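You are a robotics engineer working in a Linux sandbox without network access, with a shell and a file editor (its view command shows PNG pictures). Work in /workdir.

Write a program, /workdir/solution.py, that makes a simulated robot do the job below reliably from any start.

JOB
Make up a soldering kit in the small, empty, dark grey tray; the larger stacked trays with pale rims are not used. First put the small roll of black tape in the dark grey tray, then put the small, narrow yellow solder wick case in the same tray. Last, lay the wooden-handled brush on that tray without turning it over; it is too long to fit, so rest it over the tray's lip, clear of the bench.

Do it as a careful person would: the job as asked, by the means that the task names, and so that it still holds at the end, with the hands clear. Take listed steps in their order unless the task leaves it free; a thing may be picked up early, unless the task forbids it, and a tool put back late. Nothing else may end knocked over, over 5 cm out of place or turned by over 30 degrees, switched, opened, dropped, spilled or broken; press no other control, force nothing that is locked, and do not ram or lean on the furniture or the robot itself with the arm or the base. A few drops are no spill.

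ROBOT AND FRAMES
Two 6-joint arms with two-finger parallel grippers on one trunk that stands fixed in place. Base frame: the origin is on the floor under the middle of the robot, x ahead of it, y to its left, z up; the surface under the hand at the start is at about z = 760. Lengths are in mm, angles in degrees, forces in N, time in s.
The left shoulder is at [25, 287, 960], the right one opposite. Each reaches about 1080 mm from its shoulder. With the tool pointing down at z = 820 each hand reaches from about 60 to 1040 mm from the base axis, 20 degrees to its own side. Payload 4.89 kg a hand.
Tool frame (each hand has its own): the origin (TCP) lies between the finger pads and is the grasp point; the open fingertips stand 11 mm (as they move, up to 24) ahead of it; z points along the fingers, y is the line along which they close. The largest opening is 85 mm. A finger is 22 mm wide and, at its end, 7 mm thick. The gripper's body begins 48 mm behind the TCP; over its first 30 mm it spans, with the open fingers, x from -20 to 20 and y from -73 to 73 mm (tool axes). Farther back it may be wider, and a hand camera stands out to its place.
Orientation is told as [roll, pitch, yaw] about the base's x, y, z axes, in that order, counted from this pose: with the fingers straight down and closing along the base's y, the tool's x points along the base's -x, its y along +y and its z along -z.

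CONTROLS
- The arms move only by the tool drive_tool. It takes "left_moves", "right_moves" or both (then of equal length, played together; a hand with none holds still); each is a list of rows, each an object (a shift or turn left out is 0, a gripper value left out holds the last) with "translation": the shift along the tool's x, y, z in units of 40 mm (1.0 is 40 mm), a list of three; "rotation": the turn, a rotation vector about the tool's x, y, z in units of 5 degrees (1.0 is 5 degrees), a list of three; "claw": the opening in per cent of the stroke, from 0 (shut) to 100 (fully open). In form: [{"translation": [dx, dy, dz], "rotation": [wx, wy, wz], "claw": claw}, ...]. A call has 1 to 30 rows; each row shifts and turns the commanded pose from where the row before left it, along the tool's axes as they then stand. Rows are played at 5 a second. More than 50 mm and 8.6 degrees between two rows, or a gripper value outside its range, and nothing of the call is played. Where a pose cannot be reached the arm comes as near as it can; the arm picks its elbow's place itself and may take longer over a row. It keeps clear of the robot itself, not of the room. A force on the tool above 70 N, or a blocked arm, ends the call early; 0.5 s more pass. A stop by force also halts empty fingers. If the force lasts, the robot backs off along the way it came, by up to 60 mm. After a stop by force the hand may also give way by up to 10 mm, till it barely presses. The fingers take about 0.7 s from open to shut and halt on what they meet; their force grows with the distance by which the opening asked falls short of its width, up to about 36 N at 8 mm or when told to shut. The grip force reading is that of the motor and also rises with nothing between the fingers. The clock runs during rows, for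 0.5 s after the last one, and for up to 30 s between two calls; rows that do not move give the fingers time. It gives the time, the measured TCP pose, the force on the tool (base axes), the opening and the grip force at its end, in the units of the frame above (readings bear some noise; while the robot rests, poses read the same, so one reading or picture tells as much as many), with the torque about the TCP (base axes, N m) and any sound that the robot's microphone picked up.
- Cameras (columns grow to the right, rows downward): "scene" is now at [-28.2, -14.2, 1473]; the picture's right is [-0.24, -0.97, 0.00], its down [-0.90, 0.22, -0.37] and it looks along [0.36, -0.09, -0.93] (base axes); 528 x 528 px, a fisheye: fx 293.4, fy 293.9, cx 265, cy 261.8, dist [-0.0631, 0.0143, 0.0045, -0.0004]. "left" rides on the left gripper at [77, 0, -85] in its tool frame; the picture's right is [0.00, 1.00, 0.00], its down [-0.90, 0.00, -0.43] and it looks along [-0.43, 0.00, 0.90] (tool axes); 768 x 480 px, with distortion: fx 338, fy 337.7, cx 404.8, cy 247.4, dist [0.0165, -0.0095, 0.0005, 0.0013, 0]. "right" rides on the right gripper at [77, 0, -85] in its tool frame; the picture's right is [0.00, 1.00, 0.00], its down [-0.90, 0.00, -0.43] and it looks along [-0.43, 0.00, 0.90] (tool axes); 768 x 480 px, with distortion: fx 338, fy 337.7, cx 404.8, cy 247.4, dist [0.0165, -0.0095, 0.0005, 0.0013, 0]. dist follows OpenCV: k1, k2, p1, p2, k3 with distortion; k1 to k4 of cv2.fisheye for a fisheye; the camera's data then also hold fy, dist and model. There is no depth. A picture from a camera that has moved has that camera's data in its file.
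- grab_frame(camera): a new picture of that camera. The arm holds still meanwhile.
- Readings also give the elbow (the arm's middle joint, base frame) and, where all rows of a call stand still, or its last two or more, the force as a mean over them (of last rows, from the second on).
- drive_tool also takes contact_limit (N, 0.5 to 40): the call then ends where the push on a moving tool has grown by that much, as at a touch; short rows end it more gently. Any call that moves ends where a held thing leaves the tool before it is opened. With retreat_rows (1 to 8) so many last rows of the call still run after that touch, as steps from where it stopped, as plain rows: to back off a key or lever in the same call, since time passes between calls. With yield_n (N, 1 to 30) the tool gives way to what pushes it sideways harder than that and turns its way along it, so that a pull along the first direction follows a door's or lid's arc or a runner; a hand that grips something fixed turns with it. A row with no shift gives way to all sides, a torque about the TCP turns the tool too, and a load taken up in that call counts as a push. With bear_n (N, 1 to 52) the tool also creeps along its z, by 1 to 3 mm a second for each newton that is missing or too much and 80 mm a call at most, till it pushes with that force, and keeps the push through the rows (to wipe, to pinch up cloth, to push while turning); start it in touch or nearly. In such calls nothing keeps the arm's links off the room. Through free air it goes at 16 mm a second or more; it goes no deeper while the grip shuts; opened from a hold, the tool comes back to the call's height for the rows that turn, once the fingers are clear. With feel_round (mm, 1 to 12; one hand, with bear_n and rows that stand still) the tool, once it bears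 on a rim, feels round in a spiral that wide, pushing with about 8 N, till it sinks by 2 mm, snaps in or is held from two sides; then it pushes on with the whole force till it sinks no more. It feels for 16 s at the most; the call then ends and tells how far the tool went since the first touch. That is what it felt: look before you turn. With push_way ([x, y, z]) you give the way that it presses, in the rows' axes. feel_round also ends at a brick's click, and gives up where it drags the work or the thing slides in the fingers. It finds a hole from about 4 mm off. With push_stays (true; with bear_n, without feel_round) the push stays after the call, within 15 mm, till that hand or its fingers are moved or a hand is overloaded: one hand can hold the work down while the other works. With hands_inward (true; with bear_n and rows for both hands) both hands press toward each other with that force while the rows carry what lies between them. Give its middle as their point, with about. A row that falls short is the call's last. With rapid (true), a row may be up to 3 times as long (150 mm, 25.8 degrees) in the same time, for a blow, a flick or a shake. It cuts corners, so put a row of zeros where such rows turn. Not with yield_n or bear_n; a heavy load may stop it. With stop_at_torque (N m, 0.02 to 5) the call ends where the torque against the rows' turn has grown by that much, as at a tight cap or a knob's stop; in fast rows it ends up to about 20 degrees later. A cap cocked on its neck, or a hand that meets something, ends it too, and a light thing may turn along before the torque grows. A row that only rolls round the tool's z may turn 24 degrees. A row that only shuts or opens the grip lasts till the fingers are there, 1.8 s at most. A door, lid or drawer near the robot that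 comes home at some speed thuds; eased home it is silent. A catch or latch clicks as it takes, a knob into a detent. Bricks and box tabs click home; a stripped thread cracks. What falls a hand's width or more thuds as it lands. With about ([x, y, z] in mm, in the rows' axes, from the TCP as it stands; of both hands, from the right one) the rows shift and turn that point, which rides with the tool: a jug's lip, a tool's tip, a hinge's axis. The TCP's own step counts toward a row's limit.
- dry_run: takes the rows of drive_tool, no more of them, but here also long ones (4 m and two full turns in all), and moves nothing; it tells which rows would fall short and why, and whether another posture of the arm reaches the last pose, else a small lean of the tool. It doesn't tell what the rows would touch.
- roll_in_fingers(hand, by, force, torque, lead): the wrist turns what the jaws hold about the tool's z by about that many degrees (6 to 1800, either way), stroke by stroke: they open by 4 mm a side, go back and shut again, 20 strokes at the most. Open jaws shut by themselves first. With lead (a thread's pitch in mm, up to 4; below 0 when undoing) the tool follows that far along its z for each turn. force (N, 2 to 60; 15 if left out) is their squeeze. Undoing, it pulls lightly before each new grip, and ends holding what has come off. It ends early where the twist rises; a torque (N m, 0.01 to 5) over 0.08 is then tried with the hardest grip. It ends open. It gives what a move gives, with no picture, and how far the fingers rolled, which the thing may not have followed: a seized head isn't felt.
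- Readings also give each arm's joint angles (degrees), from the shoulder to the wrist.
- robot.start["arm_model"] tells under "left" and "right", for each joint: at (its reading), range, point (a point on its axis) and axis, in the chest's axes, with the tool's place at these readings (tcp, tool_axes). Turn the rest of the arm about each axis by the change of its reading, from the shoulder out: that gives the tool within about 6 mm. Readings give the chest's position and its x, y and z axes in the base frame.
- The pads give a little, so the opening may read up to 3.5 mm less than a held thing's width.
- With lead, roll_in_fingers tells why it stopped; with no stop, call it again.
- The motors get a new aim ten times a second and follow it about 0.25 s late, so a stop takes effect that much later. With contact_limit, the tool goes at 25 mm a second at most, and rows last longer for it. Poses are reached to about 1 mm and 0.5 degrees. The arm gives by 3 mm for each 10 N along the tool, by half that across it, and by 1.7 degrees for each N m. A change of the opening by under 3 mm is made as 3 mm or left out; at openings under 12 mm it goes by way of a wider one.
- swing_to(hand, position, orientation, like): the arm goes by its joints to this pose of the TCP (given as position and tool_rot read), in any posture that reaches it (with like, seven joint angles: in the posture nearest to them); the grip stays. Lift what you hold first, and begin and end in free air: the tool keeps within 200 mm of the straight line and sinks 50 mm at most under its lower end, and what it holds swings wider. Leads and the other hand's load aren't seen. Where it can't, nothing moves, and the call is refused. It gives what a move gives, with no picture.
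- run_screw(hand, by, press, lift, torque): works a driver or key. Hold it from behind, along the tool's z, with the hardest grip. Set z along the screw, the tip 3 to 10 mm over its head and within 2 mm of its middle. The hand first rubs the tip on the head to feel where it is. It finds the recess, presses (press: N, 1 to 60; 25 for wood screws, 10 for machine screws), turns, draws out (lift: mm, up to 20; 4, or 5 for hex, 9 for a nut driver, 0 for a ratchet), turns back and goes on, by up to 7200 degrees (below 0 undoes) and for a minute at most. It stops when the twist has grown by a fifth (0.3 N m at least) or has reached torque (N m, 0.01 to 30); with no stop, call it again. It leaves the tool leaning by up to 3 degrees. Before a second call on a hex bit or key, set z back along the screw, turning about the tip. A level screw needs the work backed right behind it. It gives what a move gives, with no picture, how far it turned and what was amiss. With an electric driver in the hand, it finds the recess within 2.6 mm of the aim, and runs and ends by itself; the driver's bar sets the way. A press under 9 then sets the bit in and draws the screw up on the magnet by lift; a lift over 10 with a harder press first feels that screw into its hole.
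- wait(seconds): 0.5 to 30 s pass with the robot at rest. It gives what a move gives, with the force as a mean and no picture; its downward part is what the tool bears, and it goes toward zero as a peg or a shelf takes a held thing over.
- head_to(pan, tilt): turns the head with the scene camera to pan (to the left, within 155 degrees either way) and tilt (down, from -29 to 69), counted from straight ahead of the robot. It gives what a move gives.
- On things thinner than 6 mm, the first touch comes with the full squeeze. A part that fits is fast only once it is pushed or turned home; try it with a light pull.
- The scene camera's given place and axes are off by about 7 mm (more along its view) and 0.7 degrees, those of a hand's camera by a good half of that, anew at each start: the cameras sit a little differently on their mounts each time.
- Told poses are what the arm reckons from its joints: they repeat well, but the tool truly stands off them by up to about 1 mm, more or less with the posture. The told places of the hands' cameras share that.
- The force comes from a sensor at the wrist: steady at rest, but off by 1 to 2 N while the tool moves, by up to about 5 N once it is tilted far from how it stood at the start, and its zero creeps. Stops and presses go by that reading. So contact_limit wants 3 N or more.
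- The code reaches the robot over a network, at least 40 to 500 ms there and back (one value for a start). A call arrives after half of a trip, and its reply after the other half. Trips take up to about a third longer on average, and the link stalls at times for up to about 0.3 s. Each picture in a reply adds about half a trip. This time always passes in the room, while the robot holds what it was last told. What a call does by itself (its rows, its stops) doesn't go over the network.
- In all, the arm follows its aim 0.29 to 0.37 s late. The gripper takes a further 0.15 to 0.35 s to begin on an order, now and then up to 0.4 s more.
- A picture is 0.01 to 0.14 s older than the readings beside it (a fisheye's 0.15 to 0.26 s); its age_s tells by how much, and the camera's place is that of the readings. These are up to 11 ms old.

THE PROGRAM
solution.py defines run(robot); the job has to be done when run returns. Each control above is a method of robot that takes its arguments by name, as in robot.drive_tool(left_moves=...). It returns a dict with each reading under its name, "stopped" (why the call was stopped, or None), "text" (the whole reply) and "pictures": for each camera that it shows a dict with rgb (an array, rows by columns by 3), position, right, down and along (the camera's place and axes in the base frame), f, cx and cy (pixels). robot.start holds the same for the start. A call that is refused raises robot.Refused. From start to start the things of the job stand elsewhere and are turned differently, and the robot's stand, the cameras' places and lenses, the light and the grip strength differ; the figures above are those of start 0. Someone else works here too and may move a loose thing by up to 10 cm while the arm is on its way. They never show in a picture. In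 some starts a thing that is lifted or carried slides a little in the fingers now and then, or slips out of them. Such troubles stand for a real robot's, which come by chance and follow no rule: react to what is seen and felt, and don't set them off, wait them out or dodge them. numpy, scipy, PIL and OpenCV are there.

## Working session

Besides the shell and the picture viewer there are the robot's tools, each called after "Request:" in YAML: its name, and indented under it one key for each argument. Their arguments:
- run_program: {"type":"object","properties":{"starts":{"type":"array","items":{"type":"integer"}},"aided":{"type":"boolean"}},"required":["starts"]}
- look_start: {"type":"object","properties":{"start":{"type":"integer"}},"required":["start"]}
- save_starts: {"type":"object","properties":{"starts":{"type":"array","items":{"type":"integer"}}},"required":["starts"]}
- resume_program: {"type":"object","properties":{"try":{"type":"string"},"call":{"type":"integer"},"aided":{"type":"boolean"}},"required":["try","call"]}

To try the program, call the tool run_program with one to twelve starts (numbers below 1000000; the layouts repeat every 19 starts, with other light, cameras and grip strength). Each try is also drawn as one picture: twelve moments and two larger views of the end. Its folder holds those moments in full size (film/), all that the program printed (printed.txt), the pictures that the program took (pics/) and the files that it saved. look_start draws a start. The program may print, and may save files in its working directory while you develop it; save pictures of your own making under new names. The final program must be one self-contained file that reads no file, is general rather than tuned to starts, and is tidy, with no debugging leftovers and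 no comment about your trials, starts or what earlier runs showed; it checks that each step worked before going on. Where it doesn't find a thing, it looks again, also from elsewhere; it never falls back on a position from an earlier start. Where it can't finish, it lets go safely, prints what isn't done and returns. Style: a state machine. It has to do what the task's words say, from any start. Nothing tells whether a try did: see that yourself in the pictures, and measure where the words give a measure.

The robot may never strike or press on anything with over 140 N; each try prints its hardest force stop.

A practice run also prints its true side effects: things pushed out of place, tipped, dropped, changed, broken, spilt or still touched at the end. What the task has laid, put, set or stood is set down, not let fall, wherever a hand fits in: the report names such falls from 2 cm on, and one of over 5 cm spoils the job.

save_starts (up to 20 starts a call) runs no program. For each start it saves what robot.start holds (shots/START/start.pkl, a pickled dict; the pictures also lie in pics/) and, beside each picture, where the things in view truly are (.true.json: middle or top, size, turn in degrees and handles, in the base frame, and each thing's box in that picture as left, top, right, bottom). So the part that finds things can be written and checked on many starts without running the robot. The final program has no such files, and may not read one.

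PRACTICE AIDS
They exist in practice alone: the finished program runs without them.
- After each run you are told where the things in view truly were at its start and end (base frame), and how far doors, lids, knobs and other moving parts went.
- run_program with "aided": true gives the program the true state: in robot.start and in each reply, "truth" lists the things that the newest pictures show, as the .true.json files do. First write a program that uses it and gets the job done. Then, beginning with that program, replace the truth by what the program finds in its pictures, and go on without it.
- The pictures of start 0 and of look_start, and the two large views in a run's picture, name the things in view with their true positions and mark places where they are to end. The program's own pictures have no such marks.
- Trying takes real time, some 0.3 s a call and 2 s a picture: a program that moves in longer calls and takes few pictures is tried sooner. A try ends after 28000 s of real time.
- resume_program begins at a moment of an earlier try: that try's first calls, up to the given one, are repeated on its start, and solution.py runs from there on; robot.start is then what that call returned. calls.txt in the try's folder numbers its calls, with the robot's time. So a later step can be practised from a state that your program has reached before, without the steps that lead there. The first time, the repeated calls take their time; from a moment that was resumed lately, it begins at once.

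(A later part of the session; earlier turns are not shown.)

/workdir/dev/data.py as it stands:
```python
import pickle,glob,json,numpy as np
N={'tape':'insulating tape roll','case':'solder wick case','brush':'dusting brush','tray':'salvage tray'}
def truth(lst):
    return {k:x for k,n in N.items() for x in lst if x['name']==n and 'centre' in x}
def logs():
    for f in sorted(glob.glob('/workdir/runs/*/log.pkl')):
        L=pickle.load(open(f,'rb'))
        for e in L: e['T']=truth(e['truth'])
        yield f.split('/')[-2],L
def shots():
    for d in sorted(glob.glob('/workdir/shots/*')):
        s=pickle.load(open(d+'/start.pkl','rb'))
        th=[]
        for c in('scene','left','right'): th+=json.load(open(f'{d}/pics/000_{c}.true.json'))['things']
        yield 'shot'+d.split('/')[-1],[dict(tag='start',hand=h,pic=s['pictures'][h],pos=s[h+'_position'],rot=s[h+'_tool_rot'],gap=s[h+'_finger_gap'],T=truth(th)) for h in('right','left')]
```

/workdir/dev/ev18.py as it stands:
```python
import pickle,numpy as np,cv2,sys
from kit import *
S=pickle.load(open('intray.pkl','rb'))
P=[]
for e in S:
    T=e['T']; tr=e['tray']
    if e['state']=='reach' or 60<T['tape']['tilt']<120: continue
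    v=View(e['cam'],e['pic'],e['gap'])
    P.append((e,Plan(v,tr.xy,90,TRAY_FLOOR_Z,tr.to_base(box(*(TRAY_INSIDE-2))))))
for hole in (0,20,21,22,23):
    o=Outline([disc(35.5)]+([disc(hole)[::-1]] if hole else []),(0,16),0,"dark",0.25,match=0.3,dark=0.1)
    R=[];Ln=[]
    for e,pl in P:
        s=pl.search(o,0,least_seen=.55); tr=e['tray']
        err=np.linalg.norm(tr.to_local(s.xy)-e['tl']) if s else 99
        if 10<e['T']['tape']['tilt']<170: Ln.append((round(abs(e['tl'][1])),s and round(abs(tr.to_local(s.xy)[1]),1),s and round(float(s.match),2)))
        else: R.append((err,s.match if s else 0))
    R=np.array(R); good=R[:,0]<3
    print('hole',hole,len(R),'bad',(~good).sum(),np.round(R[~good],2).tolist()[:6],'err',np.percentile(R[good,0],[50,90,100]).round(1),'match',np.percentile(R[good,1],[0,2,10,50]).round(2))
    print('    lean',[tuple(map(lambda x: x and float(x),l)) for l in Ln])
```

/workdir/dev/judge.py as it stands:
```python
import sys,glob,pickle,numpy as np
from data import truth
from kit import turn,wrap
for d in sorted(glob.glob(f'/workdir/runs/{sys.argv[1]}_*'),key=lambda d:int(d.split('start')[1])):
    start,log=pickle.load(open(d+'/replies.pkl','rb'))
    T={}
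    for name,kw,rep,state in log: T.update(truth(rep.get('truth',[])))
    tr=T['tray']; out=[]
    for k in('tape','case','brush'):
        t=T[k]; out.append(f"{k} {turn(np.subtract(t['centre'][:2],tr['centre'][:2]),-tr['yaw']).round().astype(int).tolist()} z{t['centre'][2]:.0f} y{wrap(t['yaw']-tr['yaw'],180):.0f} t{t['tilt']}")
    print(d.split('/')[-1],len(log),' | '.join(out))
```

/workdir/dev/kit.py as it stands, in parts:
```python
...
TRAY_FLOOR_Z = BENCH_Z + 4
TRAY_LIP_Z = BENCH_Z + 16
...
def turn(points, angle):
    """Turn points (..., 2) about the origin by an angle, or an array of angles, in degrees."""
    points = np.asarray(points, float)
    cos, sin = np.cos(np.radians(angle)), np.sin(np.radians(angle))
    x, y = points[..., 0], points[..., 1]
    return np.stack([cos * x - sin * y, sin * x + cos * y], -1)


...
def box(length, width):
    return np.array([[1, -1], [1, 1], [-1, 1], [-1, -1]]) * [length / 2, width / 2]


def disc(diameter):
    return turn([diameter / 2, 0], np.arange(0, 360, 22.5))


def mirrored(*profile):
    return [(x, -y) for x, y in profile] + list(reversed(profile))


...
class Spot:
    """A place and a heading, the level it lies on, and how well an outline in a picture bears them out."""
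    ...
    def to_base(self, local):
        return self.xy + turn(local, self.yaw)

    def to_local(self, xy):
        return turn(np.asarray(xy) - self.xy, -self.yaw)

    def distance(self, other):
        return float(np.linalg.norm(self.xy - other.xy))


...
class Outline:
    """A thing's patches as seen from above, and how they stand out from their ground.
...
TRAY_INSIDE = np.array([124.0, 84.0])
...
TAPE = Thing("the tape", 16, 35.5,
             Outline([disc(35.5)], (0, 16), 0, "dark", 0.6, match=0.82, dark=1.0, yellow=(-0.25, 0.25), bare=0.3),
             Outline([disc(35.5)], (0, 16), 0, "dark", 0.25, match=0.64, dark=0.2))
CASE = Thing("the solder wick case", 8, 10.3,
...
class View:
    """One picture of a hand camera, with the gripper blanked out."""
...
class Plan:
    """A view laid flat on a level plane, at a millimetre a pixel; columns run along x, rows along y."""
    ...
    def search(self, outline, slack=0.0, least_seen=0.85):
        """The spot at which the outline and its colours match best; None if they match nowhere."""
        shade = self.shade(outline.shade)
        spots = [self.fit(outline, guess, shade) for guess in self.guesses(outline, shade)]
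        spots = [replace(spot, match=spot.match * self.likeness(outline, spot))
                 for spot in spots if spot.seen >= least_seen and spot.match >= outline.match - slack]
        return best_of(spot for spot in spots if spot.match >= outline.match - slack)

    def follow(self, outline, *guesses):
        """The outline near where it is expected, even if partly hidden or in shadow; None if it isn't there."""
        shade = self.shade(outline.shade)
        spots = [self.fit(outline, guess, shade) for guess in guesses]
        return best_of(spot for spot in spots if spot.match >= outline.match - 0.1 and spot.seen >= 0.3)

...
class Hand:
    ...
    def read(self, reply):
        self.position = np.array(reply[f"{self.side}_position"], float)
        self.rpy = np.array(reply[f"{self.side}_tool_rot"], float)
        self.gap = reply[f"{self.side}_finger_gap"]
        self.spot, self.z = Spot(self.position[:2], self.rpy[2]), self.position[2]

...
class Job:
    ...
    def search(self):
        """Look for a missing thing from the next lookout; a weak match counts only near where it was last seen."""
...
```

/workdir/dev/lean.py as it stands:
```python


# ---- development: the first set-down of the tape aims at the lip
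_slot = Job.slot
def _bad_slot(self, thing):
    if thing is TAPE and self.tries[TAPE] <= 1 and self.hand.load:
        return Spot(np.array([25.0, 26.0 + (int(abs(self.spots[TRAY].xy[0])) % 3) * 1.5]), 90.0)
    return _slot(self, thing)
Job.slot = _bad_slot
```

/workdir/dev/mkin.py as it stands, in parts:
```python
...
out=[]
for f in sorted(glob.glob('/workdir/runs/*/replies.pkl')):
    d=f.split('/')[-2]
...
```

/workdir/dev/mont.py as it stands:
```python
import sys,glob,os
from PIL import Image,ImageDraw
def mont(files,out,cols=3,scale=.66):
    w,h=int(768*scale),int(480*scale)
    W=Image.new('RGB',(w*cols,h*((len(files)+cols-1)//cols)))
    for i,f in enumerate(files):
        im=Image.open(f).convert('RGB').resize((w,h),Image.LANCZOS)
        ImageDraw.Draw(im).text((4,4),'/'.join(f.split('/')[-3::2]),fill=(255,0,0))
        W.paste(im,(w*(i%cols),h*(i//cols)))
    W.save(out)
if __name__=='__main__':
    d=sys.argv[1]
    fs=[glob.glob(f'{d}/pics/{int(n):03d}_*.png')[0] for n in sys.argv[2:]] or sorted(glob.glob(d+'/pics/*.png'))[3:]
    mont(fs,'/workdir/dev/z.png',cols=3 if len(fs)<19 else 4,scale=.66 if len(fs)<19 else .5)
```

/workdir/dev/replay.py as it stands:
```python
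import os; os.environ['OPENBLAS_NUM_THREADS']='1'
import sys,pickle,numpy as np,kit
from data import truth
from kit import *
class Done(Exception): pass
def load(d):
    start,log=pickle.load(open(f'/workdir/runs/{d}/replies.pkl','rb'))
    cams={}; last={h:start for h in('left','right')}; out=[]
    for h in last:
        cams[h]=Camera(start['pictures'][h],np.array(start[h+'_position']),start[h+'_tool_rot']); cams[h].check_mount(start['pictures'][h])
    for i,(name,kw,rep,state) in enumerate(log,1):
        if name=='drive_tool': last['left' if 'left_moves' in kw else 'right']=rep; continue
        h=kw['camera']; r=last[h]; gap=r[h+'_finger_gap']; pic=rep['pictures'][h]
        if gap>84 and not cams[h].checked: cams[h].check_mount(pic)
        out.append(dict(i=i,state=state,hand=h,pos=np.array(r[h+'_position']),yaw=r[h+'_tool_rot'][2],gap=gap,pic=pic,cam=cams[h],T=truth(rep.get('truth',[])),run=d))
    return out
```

```bash
cd /workdir/dev; sed -i 's/for hole in (0,20,21,22,23)/for hole in (17,18,19,19.5)/' ev18.py; python ev18.py; cat > ev19.py <<'E'
import glob,pickle,numpy as np
from replay import load
from kit import *
O={h:Outline([disc(35.5)]+([disc(h)[::-1]] if h else []),(0,16),0,"dark",0.25,match=0.2,dark=0.2) for h in(0,18,19,20)}
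R={h:[] for h in O}; Q={h:[] for h in O}
for f in sorted(glob.glob('/workdir/runs/*/replies.pkl')):
    d=f.split('/')[-2]
    for e in load(d):
        T=e['T']
        if e['state'] not in('inspect','locate','search') or 'tray' not in T: continue
        c=np.array(T['tray']['centre'][:2],float)
        inn='tape' in T and np.all(np.abs(turn(np.subtract(T['tape']['centre'][:2],c),-T['tray']['yaw']))<TRAY_INSIDE/2)
        edge=inn and 60<T['tape']['tilt']<120
        if (inn and not edge) or ('tape' not in T and e['i']>12): continue
        v=View(e['cam'],e['pic'],e['gap']); tr=Spot(c,T['tray']['yaw'])
        pl=Plan(v,tr.xy,90,TRAY_FLOOR_Z,tr.to_base(box(*(TRAY_INSIDE-2))))
        for h,o in O.items():
            s=pl.search(o,0,least_seen=.55); (Q if edge else R)[h].append(s.match if s else 0)
for h in O: print(h,'no tape',len(R[h]),np.sort(R[h])[-6:].round(2),'on edge',np.sort(Q[h])[-6:].round(2))
E
python ev19.py
```

```text
hole 17 210 bad 0 [] err [0.7 1.2 2.8] match [0.6  0.63 0.7  0.8 ]
    lean [(22.0, 22.0, 0.76), (26.0, 24.6, 0.98), (26.0, 24.2, 0.99), (25.0, 24.0, 0.82), (25.0, 23.8, 0.82), (25.0, 22.5, 0.64), (24.0, 22.8, 1.0), (24.0, 22.7, 0.97), (24.0, 23.0, 1.0), (27.0, 26.4, 0.85), (27.0, 26.3, 0.91), (28.0, 27.5, 0.87), (28.0, 27.1, 0.92), (25.0, 23.4, 1.0), (25.0, 23.4, 0.98), (26.0, 26.0, 0.9), (26.0, 25.8, 0.9), (26.0, 24.8, 1.0), (26.0, 24.6, 1.0), (26.0, 25.5, 0.99), (26.0, 25.6, 0.97)]
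hole 18 210 bad 0 [] err [0.7 1.4 2.6] match [0.57 0.64 0.71 0.85]
    lean [(22.0, 22.2, 0.81), (26.0, 24.9, 0.95), (26.0, 24.2, 0.98), (25.0, 24.0, 0.85), (25.0, 24.2, 0.88), (25.0, 23.2, 0.62), (24.0, 23.0, 1.0), (24.0, 23.0, 0.99), (24.0, 23.0, 0.99), (27.0, 26.7, 0.89), (27.0, 26.7, 0.92), (28.0, 27.5, 0.9), (28.0, 27.4, 0.89), (25.0, 23.4, 1.0), (25.0, 23.7, 0.96), (26.0, 25.9, 0.9), (26.0, 25.9, 0.9), (26.0, 24.9, 1.0), (26.0, 24.7, 0.99), (26.0, 25.8, 0.96), (26.0, 25.9, 0.93)]
hole 19 210 bad 0 [] err [0.7 1.3 2.3] match [0.54 0.62 0.71 0.87]
    lean [(22.0, 22.5, 0.84), (26.0, 25.1, 0.92), (26.0, 24.3, 0.96), (25.0, 23.8, 0.89), (25.0, 24.2, 0.91), (25.0, 15.8, 0.52), (24.0, 23.2, 0.99), (24.0, 23.2, 0.99), (24.0, 23.3, 0.97), (27.0, 27.3, 0.91), (27.0, 27.1, 0.9), (28.0, 28.4, 0.9), (28.0, 28.3, 0.83), (25.0, 22.4, 0.98), (25.0, 24.5, 0.85), (26.0, 26.0, 0.89), (26.0, 26.2, 0.82), (26.0, 25.3, 0.92), (26.0, 25.4, 0.9), (26.0, 26.2, 0.87), (26.0, 26.4, 0.81)]
hole 19.5 210 bad 0 [] err [0.7 1.2 2.3] match [0.49 0.59 0.71 0.88]
    lean [(22.0, 22.7, 0.86), (26.0, 24.2, 0.92), (26.0, 25.0, 0.83), (25.0, 25.4, 0.85), (25.0, 25.4, 0.86), (25.0, 18.2, 0.57), (24.0, 22.7, 0.99), (24.0, 25.0, 0.79), (24.0, 23.5, 0.89), (27.0, 27.5, 0.91), (27.0, 28.0, 0.8), (28.0, 29.0, 0.82), (28.0, 28.7, 0.79), (25.0, 24.0, 0.86), (25.0, 24.5, 0.85), (26.0, 26.0, 0.9), (26.0, 26.7, 0.79), (26.0, 25.5, 0.88), (26.0, 25.4, 0.88), (26.0, 26.4, 0.82), (26.0, 26.7, 0.76)]
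0 no tape 193 [0.   0.   0.   0.   0.   0.21] on edge [1. 1. 1. 1. 1. 1.]
18 no tape 193 [0 0 0 0 0 0] on edge [0.7  0.72 0.75 0.75 0.79 0.84]
19 no tape 193 [0 0 0 0 0 0] on edge [0.69 0.73 0.74 0.74 0.77 0.83]
20 no tape 193 [0 0 0 0 0 0] on edge [0.69 0.73 0.73 0.75 0.76 0.81]
```

```bash
cd /workdir/dev; python - <<'E'
s=open('/workdir/dev/kit.py').read()
def rep(a,b):
    global s
    assert s.count(a)==1,a
    s=s.replace(a,b)
rep('''Outline([disc(35.5)], (0, 16), 0, "dark", 0.25, match=0.64, dark=0.2))''','''Outline([disc(35.5), hole(18)], (0, 16), 0, "dark", 0.25, match=0.6, dark=0.2))''')
rep('''def mirrored(*profile):''','''def hole(diameter):
    return disc(diameter)[::-1]


def mirrored(*profile):''')
open('/workdir/dev/kit.py','w').write(s)
E
python ev17.py; cat > ev20.py <<'E'
import pickle,numpy as np
from kit import *
old=Outline([disc(35.5)], (0, 16), 0, "dark", 0.25, match=0.64, dark=0.2)
for e in pickle.load(open('intray.pkl','rb')):
    if e['state']!='reach' or 60<e['T']['tape']['tilt']<120: continue
    v=View(e['cam'],e['pic'],e['gap']); g=Spot(np.array(e['T']['tape']['centre'][:2],float),0,764.)
    pl=Plan(v,g.xy,110,764.); r=[pl.follow(o,g) for o in(old,TAPE.on_tray)]
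    print(e['run'],e['i'],'tilt',e['T']['tape']['tilt'],[s and (round(s.distance(g),1),round(float(s.match),2)) for s in r])
E
python ev20.py; cat drop.py
```

```text
004_start1 51 inspect true [-25. -19.] meas None
005_start34 74 inspect true [25. 19.] meas None
210 none 2 >3 0 [0.68646783 1.37981021]
006_start42 30 tilt 180 [None, (1.2, 0.57)]
007_start50 37 tilt 180 [(1.8, 1.0), (1.6, 0.77)]
010_start82 28 tilt 0 [(1.6, 1.0), (1.7, 0.74)]
010_start83 28 tilt 0 [(0.3, 0.74), (0.5, 0.78)]
010_start84 28 tilt 0 [(0.4, 0.89), (0.8, 0.9)]
010_start88 28 tilt 0 [(1.3, 1.0), (1.3, 0.64)]
011_start88 28 tilt 0 [None, (1.6, 0.63)]
011_start89 28 tilt 0 [(1.6, 1.0), (2.0, 0.71)]
015_start101 49 tilt 22 [(2.3, 1.0), (1.6, 0.63)]
015_start6106 49 tilt 23 [(1.8, 0.84), (1.4, 0.61)]
016_start102 49 tilt 24 [(1.9, 0.86), (1.7, 0.6)]
016_start102 71 tilt 0 [(1.1, 0.77), (1.1, 0.69)]
016_start103 49 tilt 21 [(1.9, 0.88), (1.8, 0.65)]
016_start103 71 tilt 0 [(0.8, 0.86), (0.3, 0.81)]
016_start104 49 tilt 22 [(2.4, 1.0), (2.4, 0.62)]
016_start105 49 tilt 23 [(2.4, 0.88), (2.0, 0.64)]
016_start106 49 tilt 23 [(1.8, 1.0), (1.1, 0.62)]


# ---- development only: let things fall over their place and near the tray's lip, to practise the recovery
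_plain_carry = Job.carry
_DROPS = {TAPE: 1, CASE: 3, BRUSH: 1}
def _dropping_carry(self):
    done = self.__dict__.setdefault('_dropped', Counter())
    if done[self.thing] >= _DROPS[self.thing]:
        return _plain_carry(self)
    done[self.thing] += 1
    rng = self.__dict__.setdefault('_rng', np.random.default_rng(int(abs(self.robot.start['left_position'][0]) * 10)))
    tray = self.spots[TRAY]
    towards = np.sign(tray.to_local(tray.xy + [100, 0])[1])
    if done[self.thing] == 1:
        self.carry_to(self.aim())
        print('DROP over the place', self.thing.name)
    else:
        local = np.array([rng.uniform(-40, 40), towards * (44 + rng.uniform(-4, 14))])
        xy = tray.to_base(local)
        yaw = handy_yaw(xy, tray.yaw + rng.uniform(-90, 90))
        self.carry_to(Spot(xy, yaw))
        print('DROP', self.thing.name, local.round(), round(wrap(yaw - tray.yaw, 180)))
    self.hand.open_to(self.thing.width + 12)
    return self.slipped()
Job.carry = _dropping_carry
```

```bash
cd /workdir/dev; sed 's/_DROPS = .*/_DROPS = {TAPE: 2, CASE: 1, BRUSH: 0}/' drop.py > drop2.py; cat kit.py tail.py drop2.py > ../solution.py
```

```text
(no output)
```

Request:
run_program:
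  starts: [107,108,109,110]
  aided: true

```text
start 107: the program ran to its end; ended at 251 s after 99 calls; force stops 0; side effects: none; picture: runs/017_start107/film.png
truly, at the start (base frame, mm): insulating tape roll middle [507.0, -356.0, 768.0], turned -140.0 degrees; salvage tray top [585.0, -127.0, 764.0], turned 168.0 degrees; solder wick case middle [495.0, -268.0, 764.0], turned 88.0 degrees; dusting brush middle [506.0, 164.0, 766.0], turned 38.0 degrees; salvage tray middle [585.0, -127.0, 768.0], turned 168.0 degrees; mini computer middle [560.0, -632.0, 779.0], turned 90.0 degrees; flux carton middle [726.0, 185.0, 782.0], turned 82.0 degrees; monitor middle [535.0, -840.0, 974.0], turned 90.0 degrees; foam-lined tray middle [780.0, -498.0, 766.0], turned 97.0 degrees; foam-lined tray middle [803.0, -496.0, 778.0], turned 94.0 degrees; rosin lid middle [713.0, -122.0, 803.0], turned 90.0 degrees; glue carton middle [735.0, 293.0, 781.0], turned 85.0 degrees; rosin pot middle [713.0, -122.0, 779.0], turned 90.0 degrees; gel pen middle [857.0, 201.0, 815.0], turned 84.0 degrees; ballpoint pen middle [869.0, 207.0, 827.0], turned 89.0 degrees; keyboard cord middle [824.0, -689.0, 765.0]
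truly, at the end (base frame, mm): insulating tape roll middle [607.0, 31.0, 777.0], turned -169.0 degrees; salvage tray top [499.0, -113.0, 764.0], turned 168.0 degrees; solder wick case middle [495.0, -268.0, 764.0], turned 88.0 degrees; dusting brush middle [506.0, 164.0, 766.0], turned 38.0 degrees; salvage tray middle [499.0, -113.0, 768.0], turned 168.0 degrees; video cord middle [450.0, -717.0, 850.0]; monitor middle [535.0, -840.0, 974.0], turned 90.0 degrees; mini computer middle [560.0, -632.0, 779.0], turned 90.0 degrees
truly, parts that move: multimeter dial turns from 0 (shut) to 180 (open) degrees: 0 at the start, 0 to 0 on the way, 0 at the end
DROP over the place the tape
the tape slipped out of the fingers; looking again
DROP the tape [-37. -49.] -31
the tape slipped out of the fingers; looking again
the tape: NOT DONE
the solder wick case: NOT DONE
the brush: NOT DONE
stopped early: the tape could not be put in its place

start 108: the program ran to its end; ended at 203 s after 97 calls; force stops 0; side effects: none; picture: runs/017_start108/film.png
truly, at the start (base frame, mm): insulating tape roll middle [445.0, -289.0, 768.0], turned 54.0 degrees; salvage tray top [474.0, -8.0, 764.0], turned -39.0 degrees; solder wick case middle [467.0, -420.0, 764.0], turned -5.0 degrees; dusting brush middle [409.0, 251.0, 766.0], turned -68.0 degrees; salvage tray middle [474.0, -8.0, 768.0], turned -39.0 degrees; flux carton middle [676.0, 185.0, 782.0], turned 82.0 degrees; rosin lid middle [663.0, -122.0, 803.0], turned 90.0 degrees; foam-lined tray middle [730.0, -498.0, 766.0], turned 97.0 degrees; gel pen middle [807.0, 201.0, 815.0], turned 84.0 degrees; foam-lined tray middle [753.0, -496.0, 778.0], turned 94.0 degrees; ballpoint pen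 middle [819.0, 207.0, 827.0], turned 89.0 degrees; mini computer middle [510.0, -632.0, 779.0], turned 90.0 degrees; rosin pot middle [663.0, -122.0, 779.0], turned 90.0 degrees; pen cup middle [801.0, 214.0, 790.0], turned 90.0 degrees; glue carton middle [685.0, 293.0, 781.0], turned 85.0 degrees; coin buzzer middle [678.0, -137.0, 762.0], turned 90.0 degrees
truly, at the end (base frame, mm): insulating tape roll middle [498.0, 28.0, 784.0], turned 94.0 degrees; salvage tray top [474.0, -8.0, 764.0], turned -39.0 degrees; solder wick case middle [467.0, -420.0, 764.0], turned -5.0 degrees; dusting brush middle [409.0, 251.0, 766.0], turned -68.0 degrees; salvage tray middle [474.0, -8.0, 768.0], turned -39.0 degrees; video cord middle [400.0, -717.0, 850.0]; mini computer middle [510.0, -632.0, 779.0], turned 90.0 degrees; monitor middle [485.0, -840.0, 974.0], turned 90.0 degrees
truly, parts that move: multimeter dial turns from 0 (shut) to 180 (open) degrees: 0 at the start, 0 to 0 on the way, 0 at the end
DROP over the place the tape
the tape slipped out of the fingers; looking again
DROP the tape [ -8. -43.] 15
the tape slipped out of the fingers; looking again
the tape: NOT DONE
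the solder wick case: NOT DONE
the brush: NOT DONE
stopped early: the tape was not found

start 109: the program ran to its end; ended at 269 s after 129 calls; force stops 0; side effects: none; picture: runs/017_start109/film.png
truly, at the start (base frame, mm): insulating tape roll middle [576.0, -33.0, 768.0], turned -90.0 degrees; salvage tray top [400.0, -18.0, 764.0], turned -59.0 degrees; solder wick case middle [491.0, -347.0, 764.0], turned -31.0 degrees; dusting brush middle [510.0, 238.0, 766.0], turned -132.0 degrees; salvage tray middle [400.0, -18.0, 768.0], turned -59.0 degrees; glue carton middle [635.0, 293.0, 781.0], turned 85.0 degrees; flux carton middle [626.0, 185.0, 782.0], turned 82.0 degrees; multimeter dial middle [665.0, 476.0, 926.0], turned to 0.0 degrees (shut 0.0, open 180.0); multimeter middle [661.0, 476.0, 908.0], turned 89.0 degrees; ballpoint pen middle [769.0, 207.0, 827.0], turned 89.0 degrees; gel pen middle [757.0, 201.0, 815.0], turned 84.0 degrees; black test lead middle [742.0, 390.0, 832.0]; red test lead middle [784.0, 316.0, 821.0]; pen cup middle [751.0, 214.0, 790.0], turned 90.0 degrees; soldering tip cleaner middle [709.0, 400.0, 788.0], turned 72.0 degrees; parts cabinet middle [663.0, 506.0, 827.0], turned 89.0 degrees
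truly, at the end (base frame, mm): insulating tape roll middle [373.0, -4.0, 772.0], turned 25.0 degrees; salvage tray top [400.0, -18.0, 764.0], turned -59.0 degrees; solder wick case middle [403.0, -50.0, 768.0], turned -59.0 degrees; dusting brush middle [415.0, -1.0, 781.0], turned 121.0 degrees; salvage tray middle [400.0, -18.0, 768.0], turned -59.0 degrees; video cord middle [350.0, -717.0, 850.0]; mini computer middle [460.0, -632.0, 779.0], turned 90.0 degrees; monitor middle [435.0, -840.0, 974.0], turned 90.0 degrees; multimeter dial middle [665.0, 476.0, 926.0], turned to 0.0 degrees (shut 0.0, open 180.0); multimeter middle [661.0, 476.0, 908.0], turned 89.0 degrees
truly, parts that move: multimeter dial turns from 0 (shut) to 180 (open) degrees: 0 at the start, 0 to 0 on the way, 0 at the end
DROP over the place the tape
the tape slipped out of the fingers; looking again
DROP the tape [ 27. -54.] -2
the tape slipped out of the fingers; looking again
DROP over the place the solder wick case
the solder wick case slipped out of the fingers; looking again
the tape: in place
the solder wick case: in place
the brush: in place

start 110: the program ran to its end; ended at 238 s after 106 calls; force stops 0; side effects: none; picture: runs/017_start110/film.png
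truly, at the start (base frame, mm): insulating tape roll middle [446.0, -308.0, 768.0], turned -69.0 degrees; salvage tray top [525.0, -10.0, 764.0], turned 160.0 degrees; solder wick case middle [517.0, -183.0, 764.0], turned -55.0 degrees; dusting brush middle [555.0, 416.0, 766.0], turned -174.0 degrees; salvage tray middle [525.0, -10.0, 768.0], turned 160.0 degrees; foam-lined tray middle [803.0, -446.0, 778.0], turned 94.0 degrees; foam-lined tray middle [780.0, -448.0, 766.0], turned 97.0 degrees; flux carton middle [726.0, 235.0, 782.0], turned 82.0 degrees; mini computer middle [560.0, -582.0, 779.0], turned 90.0 degrees; mouse cord middle [941.0, -452.0, 762.0]; rosin lid middle [713.0, -72.0, 803.0], turned 90.0 degrees; coin buzzer middle [728.0, -87.0, 762.0], turned 90.0 degrees; rosin pot middle [713.0, -72.0, 779.0], turned 90.0 degrees; glue carton middle [735.0, 343.0, 781.0], turned 85.0 degrees; keyboard cord middle [824.0, -640.0, 765.0]; gasket box middle [985.0, -254.0, 773.0], turned 107.0 degrees
truly, at the end (base frame, mm): insulating tape roll middle [495.0, -17.0, 772.0], turned -5.0 degrees; salvage tray top [525.0, -11.0, 764.0], turned 159.0 degrees; solder wick case middle [541.0, -45.0, 768.0], turned -3.0 degrees; dusting brush middle [528.0, 11.0, 781.0], turned 160.0 degrees; salvage tray middle [525.0, -11.0, 768.0], turned 159.0 degrees; video cord middle [450.0, -667.0, 850.0]; monitor middle [535.0, -790.0, 974.0], turned 90.0 degrees; mini computer middle [560.0, -582.0, 779.0], turned 90.0 degrees
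truly, parts that move: parts box lid turns from 0 (shut) to 175 (open) degrees: -0 at the start, -0 to -0 on the way, -0 at the end; multimeter dial turns from 0 (shut) to 180 (open) degrees: 0 at the start, 0 to 0 on the way, 0 at the end
DROP over the place the tape
the tape slipped out of the fingers; looking again
DROP the tape [-15. -56.] -50
the tape slipped out of the fingers; looking again
DROP over the place the solder wick case
the solder wick case slipped out of the fingers; looking again
the solder wick case is not seen where it was; looking again
the tape: in place
the solder wick case: in place
the brush: in place
```

```bash
cd /workdir/dev; python judge.py 017; cat kit.py tail.py lean.py > ../solution.py
```

```text
017_start107 99 tape [-76, -163] z777 y23 t90 | case [-28, 152] z764 y-80 t0 | brush [51, -272] z766 y50 t0
017_start108 97 tape [-4, 43] z784 y-47 t0 | case [254, -325] z764 y34 t0 | brush [-214, 160] z766 y-29 t0
017_start109 129 tape [-26, -16] z772 y84 t180 | case [29, -14] z768 y0 t0 | brush [-7, 22] z781 y0 t1
017_start110 106 tape [26, 16] z772 y16 t0 | case [-27, 26] z768 y18 t0 | brush [5, -22] z781 y1 t1
```

Request:
run_program:
  starts: [111,112,113]
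  aided: true

```text
start 111: the program ran to its end; ended at 235 s after 120 calls; force stops 0; side effects: none; picture: runs/018_start111/film.png
truly, at the start (base frame, mm): insulating tape roll middle [586.0, -379.0, 768.0], turned 160.0 degrees; salvage tray top [445.0, 111.0, 764.0], turned -155.0 degrees; solder wick case middle [410.0, -277.0, 764.0], turned 139.0 degrees; dusting brush middle [393.0, 447.0, 766.0], turned 98.0 degrees; salvage tray middle [445.0, 111.0, 768.0], turned -155.0 degrees; multimeter dial middle [715.0, 525.0, 926.0], turned to 0.0 degrees (shut 0.0, open 180.0); multimeter middle [711.0, 526.0, 908.0], turned 89.0 degrees; black test lead middle [792.0, 439.0, 832.0]; ballpoint pen middle [819.0, 257.0, 827.0], turned 89.0 degrees; rosin lid middle [663.0, -72.0, 803.0], turned 90.0 degrees; glue carton middle [685.0, 343.0, 781.0], turned 85.0 degrees; gel pen middle [807.0, 251.0, 815.0], turned 84.0 degrees; red test lead middle [834.0, 366.0, 821.0]; flux carton middle [676.0, 235.0, 782.0], turned 82.0 degrees; rosin pot middle [663.0, -72.0, 779.0], turned 90.0 degrees; pen cup middle [801.0, 264.0, 790.0], turned 90.0 degrees
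truly, at the end (base frame, mm): insulating tape roll middle [460.0, 135.0, 772.0], turned 135.0 degrees; salvage tray top [445.0, 111.0, 764.0], turned -155.0 degrees; solder wick case middle [414.0, 114.0, 768.0], turned -156.0 degrees; dusting brush middle [454.0, 90.0, 781.0], turned 25.0 degrees; salvage tray middle [445.0, 111.0, 768.0], turned -155.0 degrees; video cord middle [400.0, -667.0, 850.0]; monitor middle [485.0, -790.0, 974.0], turned 90.0 degrees; mini computer middle [510.0, -582.0, 779.0], turned 90.0 degrees
truly, parts that move: multimeter dial turns from 0 (shut) to 180 (open) degrees: 0 at the start, 0 to 0 on the way, 0 at the end; parts box lid turns from 0 (shut) to 175 (open) degrees: -0 at the start, -0 to -0 on the way, -0 at the end
the brush is not seen where it was; looking again
the tape: in place
the solder wick case: in place
the brush: in place

start 112: the program ran to its end; ended at 322 s after 141 calls; force stops 0; side effects: none; picture: runs/018_start112/film.png
truly, at the start (base frame, mm): insulating tape roll middle [520.0, -221.0, 768.0], turned -85.0 degrees; salvage tray top [518.0, -81.0, 764.0], turned 173.0 degrees; solder wick case middle [366.0, -258.0, 764.0], turned -110.0 degrees; dusting brush middle [438.0, 164.0, 766.0], turned 28.0 degrees; salvage tray middle [518.0, -81.0, 768.0], turned 173.0 degrees; ballpoint pen middle [769.0, 157.0, 827.0], turned 89.0 degrees; red test lead middle [784.0, 266.0, 821.0]; gel pen middle [757.0, 151.0, 815.0], turned 84.0 degrees; black test lead middle [742.0, 339.0, 832.0]; pen cup middle [751.0, 164.0, 790.0], turned 90.0 degrees; glue carton middle [635.0, 243.0, 781.0], turned 85.0 degrees; multimeter middle [661.0, 426.0, 908.0], turned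 89.0 degrees; flux carton middle [626.0, 135.0, 782.0], turned 82.0 degrees; soldering tip cleaner middle [709.0, 350.0, 788.0], turned 72.0 degrees; pry hook middle [916.0, 206.0, 827.0], turned 88.0 degrees; plastic pry stick middle [898.0, 208.0, 817.0], turned 90.0 degrees
truly, at the end (base frame, mm): insulating tape roll middle [492.0, -90.0, 772.0], turned -168.0 degrees; salvage tray top [519.0, -81.0, 764.0], turned 173.0 degrees; solder wick case middle [547.0, -101.0, 768.0], turned -7.0 degrees; dusting brush middle [521.0, -55.0, 781.0], turned -7.0 degrees; salvage tray middle [519.0, -81.0, 768.0], turned 173.0 degrees; video cord middle [350.0, -767.0, 850.0]; mini computer middle [460.0, -682.0, 779.0], turned 90.0 degrees; multimeter middle [661.0, 426.0, 908.0], turned 89.0 degrees; monitor middle [435.0, -890.0, 974.0], turned 90.0 degrees
truly, parts that move: multimeter dial turns from 0 (shut) to 180 (open) degrees: 0 at the start, 0 to 0 on the way, 0 at the end; parts box lid turns from 0 (shut) to 175 (open) degrees: -0 at the start, -0 to -0 on the way, -0 at the end
the tape is not seen where it was; looking again
the tape was not reached: the hand met something; looking again
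the solder wick case is not seen where it was; looking again
the tape: in place
the solder wick case: in place
the brush: in place

start 113: the program ran to its end; ended at 255 s after 110 calls; force stops 0; side effects: none; picture: runs/018_start113/film.png
truly, at the start (base frame, mm): insulating tape roll middle [494.0, -181.0, 768.0], turned -31.0 degrees; salvage tray top [502.0, 93.0, 764.0], turned -7.0 degrees; solder wick case middle [566.0, -358.0, 764.0], turned -82.0 degrees; dusting brush middle [404.0, -60.0, 766.0], turned -101.0 degrees; salvage tray middle [502.0, 93.0, 768.0], turned -7.0 degrees; flux carton middle [676.0, 185.0, 782.0], turned 82.0 degrees; rosin lid middle [663.0, -122.0, 803.0], turned 90.0 degrees; glue carton middle [685.0, 293.0, 781.0], turned 85.0 degrees; foam-lined tray middle [753.0, -496.0, 778.0], turned 94.0 degrees; foam-lined tray middle [730.0, -498.0, 766.0], turned 97.0 degrees; coin buzzer middle [678.0, -137.0, 762.0], turned 90.0 degrees; rosin pot middle [663.0, -122.0, 779.0], turned 90.0 degrees; gel pen middle [807.0, 201.0, 815.0], turned 84.0 degrees; ballpoint pen middle [819.0, 207.0, 827.0], turned 89.0 degrees; pen cup middle [801.0, 214.0, 790.0], turned 90.0 degrees; multimeter dial middle [715.0, 476.0, 926.0], turned to 0.0 degrees (shut 0.0, open 180.0)
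truly, at the end (base frame, mm): insulating tape roll middle [472.0, 81.0, 772.0], turned 84.0 degrees; salvage tray top [501.0, 93.0, 764.0], turned -7.0 degrees; solder wick case middle [526.0, 74.0, 768.0], turned -8.0 degrees; dusting brush middle [501.0, 117.0, 781.0], turned 173.0 degrees; salvage tray middle [501.0, 93.0, 768.0], turned -7.0 degrees; video cord middle [400.0, -717.0, 850.0]; mini computer middle [510.0, -632.0, 779.0], turned 90.0 degrees; monitor middle [485.0, -840.0, 974.0], turned 90.0 degrees
truly, parts that move: multimeter dial turns from 0 (shut) to 180 (open) degrees: 0 at the start, 0 to 0 on the way, 0 at the end; parts box lid turns from 0 (shut) to 175 (open) degrees: -0 at the start, -0 to -0 on the way, -0 at the end
the tape: in place
the solder wick case: in place
the brush: in place
```

```bash
cd /workdir/dev; python judge.py 018; cp kit.py ../solution.py
```

```text
018_start111 120 tape [-24, -15] z772 y-70 t0 | case [27, -16] z768 y-1 t0 | brush [1, 23] z781 y0 t1
018_start112 141 tape [26, 12] z772 y19 t0 | case [-30, 16] z768 y0 t0 | brush [1, -26] z781 y0 t1
018_start113 110 tape [-27, -15] z772 y-89 t0 | case [27, -16] z768 y-1 t0 | brush [-3, 24] z781 y0 t1
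```

```bash
cd /workdir/dev; python tr.py 017_start107 | cut -c1-260; echo; python tr.py 017_start108 18 60| cut -c1-260; ls ../runs/017_start107/pics | grep png | tr '\n' ' '; echo;  ls ../runs/017_start108/pics | grep png | tr '\n' ' '
```

```text
5 survey -> INSPECT dark r [ 449 -300 1099] 0.0 gap 85 ([577, -123], 168, 760, 1.0, 1.0) || tape [507, -356, 768] y-140 t0 L[29, 240] ; case [495, -268, 764] y88 t0 L[59, 157] ; brush [506, 164, 766] y38 t0 L[138, -268] ; tray [585, -127, 768] y168 t0 L[0, 0]
7 inspect -> LOCATE tape r [ 578. -123 940] -12 gap 85 ([505, -356], 0, 760, 1.0, 1.0) || 
9 locate -> REACH tape r [ 506 -357 939] -35 gap 85 ([505, -356], 0, 760, 1.0, 1.0) || 
16 reach -> GRIP tape r [ 506. -355 783] -35 gap 54 ([506, -355], 0, 760, 1.0, 1.0) || 
18 grip -> CARRY tape r [ 506 -355 819] -35 gap 34 ([506, -355], 0, 760, 1.0, 1.0) ('held', 0.1) || 
22 carry -> LOCATE tape r [ 555 -138 940] -101 gap 54 ([556, -138], -101, 760, 0.0, 0.0) || 
24 locate -> REACH tape r [ 556 -137 940] -14 gap 85 ([554, -139], 0, 764, 0.82, 1.0) || tape [556, -139, 772] y146 t0 L[26, 18]
31 reach -> GRIP tape r [ 554 -137 787] -104 gap 41 ([555, -137], 0, 764, 0.64, 1.0) || 
33 grip -> CARRY tape r [ 554 -137 819] -104 gap 34 ([555, -137], 0, 764, 0.64, 1.0) ('held', -0.3) || 
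36 carry -> LOCATE tape r [629 -86. 939] -43 gap 47 ([630, -85], 137, 760, 0.0, 0.0) || 
38 locate -> TIP_OVER tape r [630 -85 940] -7.7 gap 85 ([623, -70], 11, 760, 1.0, 1.0) || tape [625, -69, 777] y-170 t90 L[-27, -65]
44 tip_over -> INSPECT dark r [623 -71 940] -79 gap 0.0 ([583, -127], 169, 760, 1.0, 1.0) || 
46 inspect -> LOCATE tape r [ 582 -127 939] -12 gap 85 ([623, -53], 13, 760, 0.91, 1.0) || tape [623, -53, 777] y-169 t90 L[-22, -80]
48 locate -> TIP_OVER tape r [623 -53 939] -5.0 gap 85 ([621, -53], 11, 760, 1.0, 1.0) || 
54 tip_over -> INSPECT dark r [621 -54 940] -79 gap 0.0 ([583, -127], 168, 760, 1.0, 1.0) || 
56 inspect -> LOCATE tape r [ 583 -127 940] -12 gap 85 ([619, -35], 12, 760, 0.93, 1.0) || tape [619, -36, 777] y-170 t90 L[-14, -96]
58 locate -> TIP_OVER tape r [618 -35 939] -3.1 gap 85 ([618, -35], 11, 760, 1.0, 1.0) || 
64 tip_over -> INSPECT dark r [619 -37 940] -79 gap 0.0 ([583, -127], 169, 760, 1.0, 1.0) || 
68 inspect -> LOCATE tape r [ 497 -114 939] -12 gap 85 ([618, -35], 11, 760, 1.0, 1.0) || tape [616, -19, 777] y-169 t90 L[-95, -116] ; tray [499, -113, 768] y168 t0 L[0, 0]
70 locate -> TIP_OVER tape r [618 -35 940] -3.2 gap 85 ([614, -19], 11, 760, 1.0, 1.0) || 
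76 tip_over -> INSPECT dark r [615 -21 940] -79 gap 0.0 ([497, -113], 169, 760, 1.0, 1.0) || 
78 inspect -> LOCATE tape r [ 497 -112 939] -12 gap 85 ([614, -19], 11, 760, 1.0, 1.0) || tape [613, -2, 777] y-169 t90 L[-88, -132]
80 locate -> TIP_OVER tape r [614 -19 939] -1.7 gap 85 ([612, -2.6], 10, 760, 1.0, 1.0) || 
86 tip_over -> INSPECT dark r [612 -4.4 940] -79 gap 0.0 ([496, -113], 169, 760, 1.0, 1.0) || 
88 inspect -> LOCATE tape r [ 496 -113 939] -13 gap 84 ([612, -2.6], 10, 760, 1.0, 1.0) || tape [610, 14, 777] y-170 t90 L[-82, -147]
90 locate -> TIP_OVER tape r [611 -2.1 939] -0.1 gap 84 ([609, 13], 11, 760, 1.0, 1.0) || 
96 tip_over -> INSPECT dark r [610 12. 939] -79 gap 0.0 ([496, -113], 168, 760, 1.0, 1.0) || 
98 inspect -> LOCATE tape r [ 496 -114 939] -12 gap 85 ([609, 13], 11, 760, 1.0, 1.0) || tape [607, 31, 777] y-169 t90 L[-76, -163]
98 locate -> FINISH tape r [ 496 -114 939] -12 gap 85 ([609, 13], 11, 760, 1.0, 1.0) || 
99 finish -> END tape r [ 280 -480 1099] 0.0 gap 85 ([609, 13], 11, 760, 1.0, 1.0) || 

18 grip -> CARRY tape r [ 443 -288 820. ] -33 gap 36 ([443, -288], 0, 760, 1.0, 1.0) ('held', -0.1) || 
22 carry -> LOCATE tape r [442 -3.2 940] 50 gap 54 ([443, -2.8], 50, 760, 0.0, 0.0) || 
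24 locate -> REACH tape r [443 -2.6 940] -0.3 gap 85 ([444, -0.7], 0, 764, 0.95, 1.0) || tape [446, -2, 772] y136 t0 L[-26, -13]
31 reach -> GRIP tape r [ 4.489e+02 -7.000e-01 7.878e+02] 14 gap 45 ([445, -1.9], 0, 764, 0.92, 1.0) || 
33 grip -> CARRY tape r [ 4.491e+02 -5.000e-01 8.197e+02] 14 gap 35 ([445, -1.9], 0, 764, 0.92, 1.0) ('held', -3.7) || 
36 carry -> LOCATE tape r [506 22. 939] -24 gap 47 ([503, 23], -25, 760, 0.0, 0.0) || 
38 locate -> SEARCH tape r [503 23 939] 2.5 gap 85 ([503, 23], -25, 760, 0.0, 0.0) || tape [498, 28, 784] y94 t0 L[-4, 43]
49 search -> LOCATE tape l [ 519 249 1018] 0.0 gap 85 ([497, 18], 0, 764, 0.75, 0.78) || 
51 locate -> SEARCH tape l [496 19. 939] 1.9 gap 85 ([497, 18], 0, 764, 0.75, 0.78) || 
53 search -> LOCATE tape l [ 448 300 1100] 0.3 gap 85 ([498, 17], 0, 764, 0.69, 0.73) || 
55 locate -> SEARCH tape l [498 16 939] 1.9 gap 85 ([498, 17], 0, 764, 0.69, 0.73) || 
000_left.png 000_right.png 000_scene.png 002_left.png 005_right.png 009_right.png 012_right.png 017_right.png 031_right.png 036_right.png 049_right.png 060_right.png 062_right.png 073_right.png 076_right.png 086_right.png 088_right.png 091_right.png 101_right.png 103_right.png 113_right.png 115_right.png 125_right.png 
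000_left.png 000_right.png 000_scene.png 002_left.png 005_right.png 009_right.png 012_right.png 017_right.png 031_right.png 036_right.png 049_right.png 051_right.png 054_right.png 056_right.png 059_right.png 063_left.png 065_left.png 068_left.png 070_left.png 074_right.png 076_right.png 080_left.png 084_right.png 087_right.png 089_right.png 091_right.png 094_right.png 097_left.png 100_left.png 102_left.png 104_left.png 108_right.png 110_right.png 114_left.png 116_left.png 120_right.png 
```

```bash
cd /workdir/dev; python - <<'E'
from mont import mont
r='/workdir/runs/017_start'
mont([r+'107/pics/049_right.png',r+'107/pics/062_right.png',r+'108/pics/049_right.png'],'z.png',cols=3,scale=.66)
E
cat > ev21.py <<'E'
import sys,numpy as np
from replay import load
from kit import *
for d in sys.argv[1:]:
    n=0
    for e in load(d):
        T=e['T']
        if e['state'] not in('inspect','locate','search','reach') or 'tape' not in T or 'tray' not in T or e['i']<20: continue
        tr=Spot(np.array(T['tray']['centre'][:2],float),T['tray']['yaw']); tl=tr.to_local(T['tape']['centre'][:2])
        if abs(np.max(np.abs(tl)-TRAY_INSIDE/2)-1)>22 or T['tape']['centre'][2]==772: continue
        n+=1
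        if n>8: break
        v=View(e['cam'],e['pic'],e['gap'])
        s=Plan(v,tr.xy,110,TRAY_LIP_Z).search(TAPE.on_tray,0.15)
        print(d,e['i'],e['state'],'true',tl.round(),T['tape']['centre'][2],T['tape']['tilt'],'lip',s and (tr.to_local(s.xy).round(),round(float(s.match),2)))
E
python ev21.py 017_start108 017_start109 017_start110; python tr.py 017_start109 33 50 | cut -c1-220; python tr.py 017_start110 33 50 | cut -c1-220
```

```text
017_start108 38 locate true [-4. 43.] 784.0 0 lip (array([-6., 44.]), 0.7)
017_start108 40 search true [-4. 43.] 784.0 0 lip (array([-7., 43.]), 0.73)
017_start108 42 search true [-4. 43.] 784.0 0 lip (array([-6., 44.]), 0.75)
017_start108 44 search true [-4. 43.] 784.0 0 lip (array([-6., 42.]), 0.78)
017_start108 46 search true [-4. 43.] 784.0 0 lip (array([-5., 43.]), 0.88)
017_start108 49 search true [-4. 43.] 784.0 0 lip (array([-6., 41.]), 0.85)
017_start108 51 locate true [-4. 43.] 784.0 0 lip (array([-5., 44.]), 0.73)
017_start108 53 search true [-4. 43.] 784.0 0 lip (array([-6., 41.]), 0.81)
017_start109 38 locate true [-37.  59.] 777.0 90 lip (array([-40.,  55.]), 0.54)
33 grip -> CARRY tape r [376 -2.7 820. ] -0.3 gap 35 ([373, -2.8], 0, 764, 0.76, 1.0) ('held', -4.0) || 
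36 carry -> LOCATE tape r [431 34 940] -61 gap 47 ([429, 38], -62, 760, 0.0, 0.0) || 
38 locate -> TIP_OVER tape r [429 38 939] 5.5 gap 85 ([430, 45], 122, 760, 1.0, 1.0) || tape [432, 44, 777] y-57 t90 L[-37, 59]
44 tip_over -> INSPECT dark r [427 44 939] 32 gap 0.0 ([398, -16], 121, 760, 1.0, 1.0) || 
46 inspect -> LOCATE tape r [399 -16 940] -2.3 gap 85 ([447, 56], 0, 760, 1.0, 1.0) || tape [448, 55, 768] y15 t180 L[-38, 79]
48 locate -> REACH tape r [447 57 939] 7.1 gap 85 ([446, 56], 0, 760, 0.9, 1.0) || 
33 grip -> CARRY tape r [496 -12 820] 43 gap 35 ([494, -15], 0, 764, 0.69, 1.0) ('held', -3.7) || 
36 carry -> LOCATE tape r [555 38. 940] -70 gap 47 ([554, 42], -70, 760, 0.0, 0.0) || 
38 locate -> REACH tape r [554 42. 939] 4.1 gap 85 ([583, 35], 0, 760, 1.0, 0.78) || tape [587, 35, 768] y-4 t0 L[-41, -65] ; tray [525, -11, 768] y159 t0 L[0, 0]
45 reach -> GRIP tape r [585 36. 784] 63 gap 54 ([586, 35], 0, 760, 1.0, 0.64) || 
47 grip -> CARRY tape r [585 35 820] 63 gap 34 ([586, 35], 0, 760, 1.0, 0.64) ('held', -0.6) || 
49 carry -> SET_DOWN tape r [493 -14 820] 69 gap 34 ([586, 35], 0, 760, 1.0, 0.64) ('held', -0.6) || tape [493, -15, 804] y-5 t0 L[28, 15]
```

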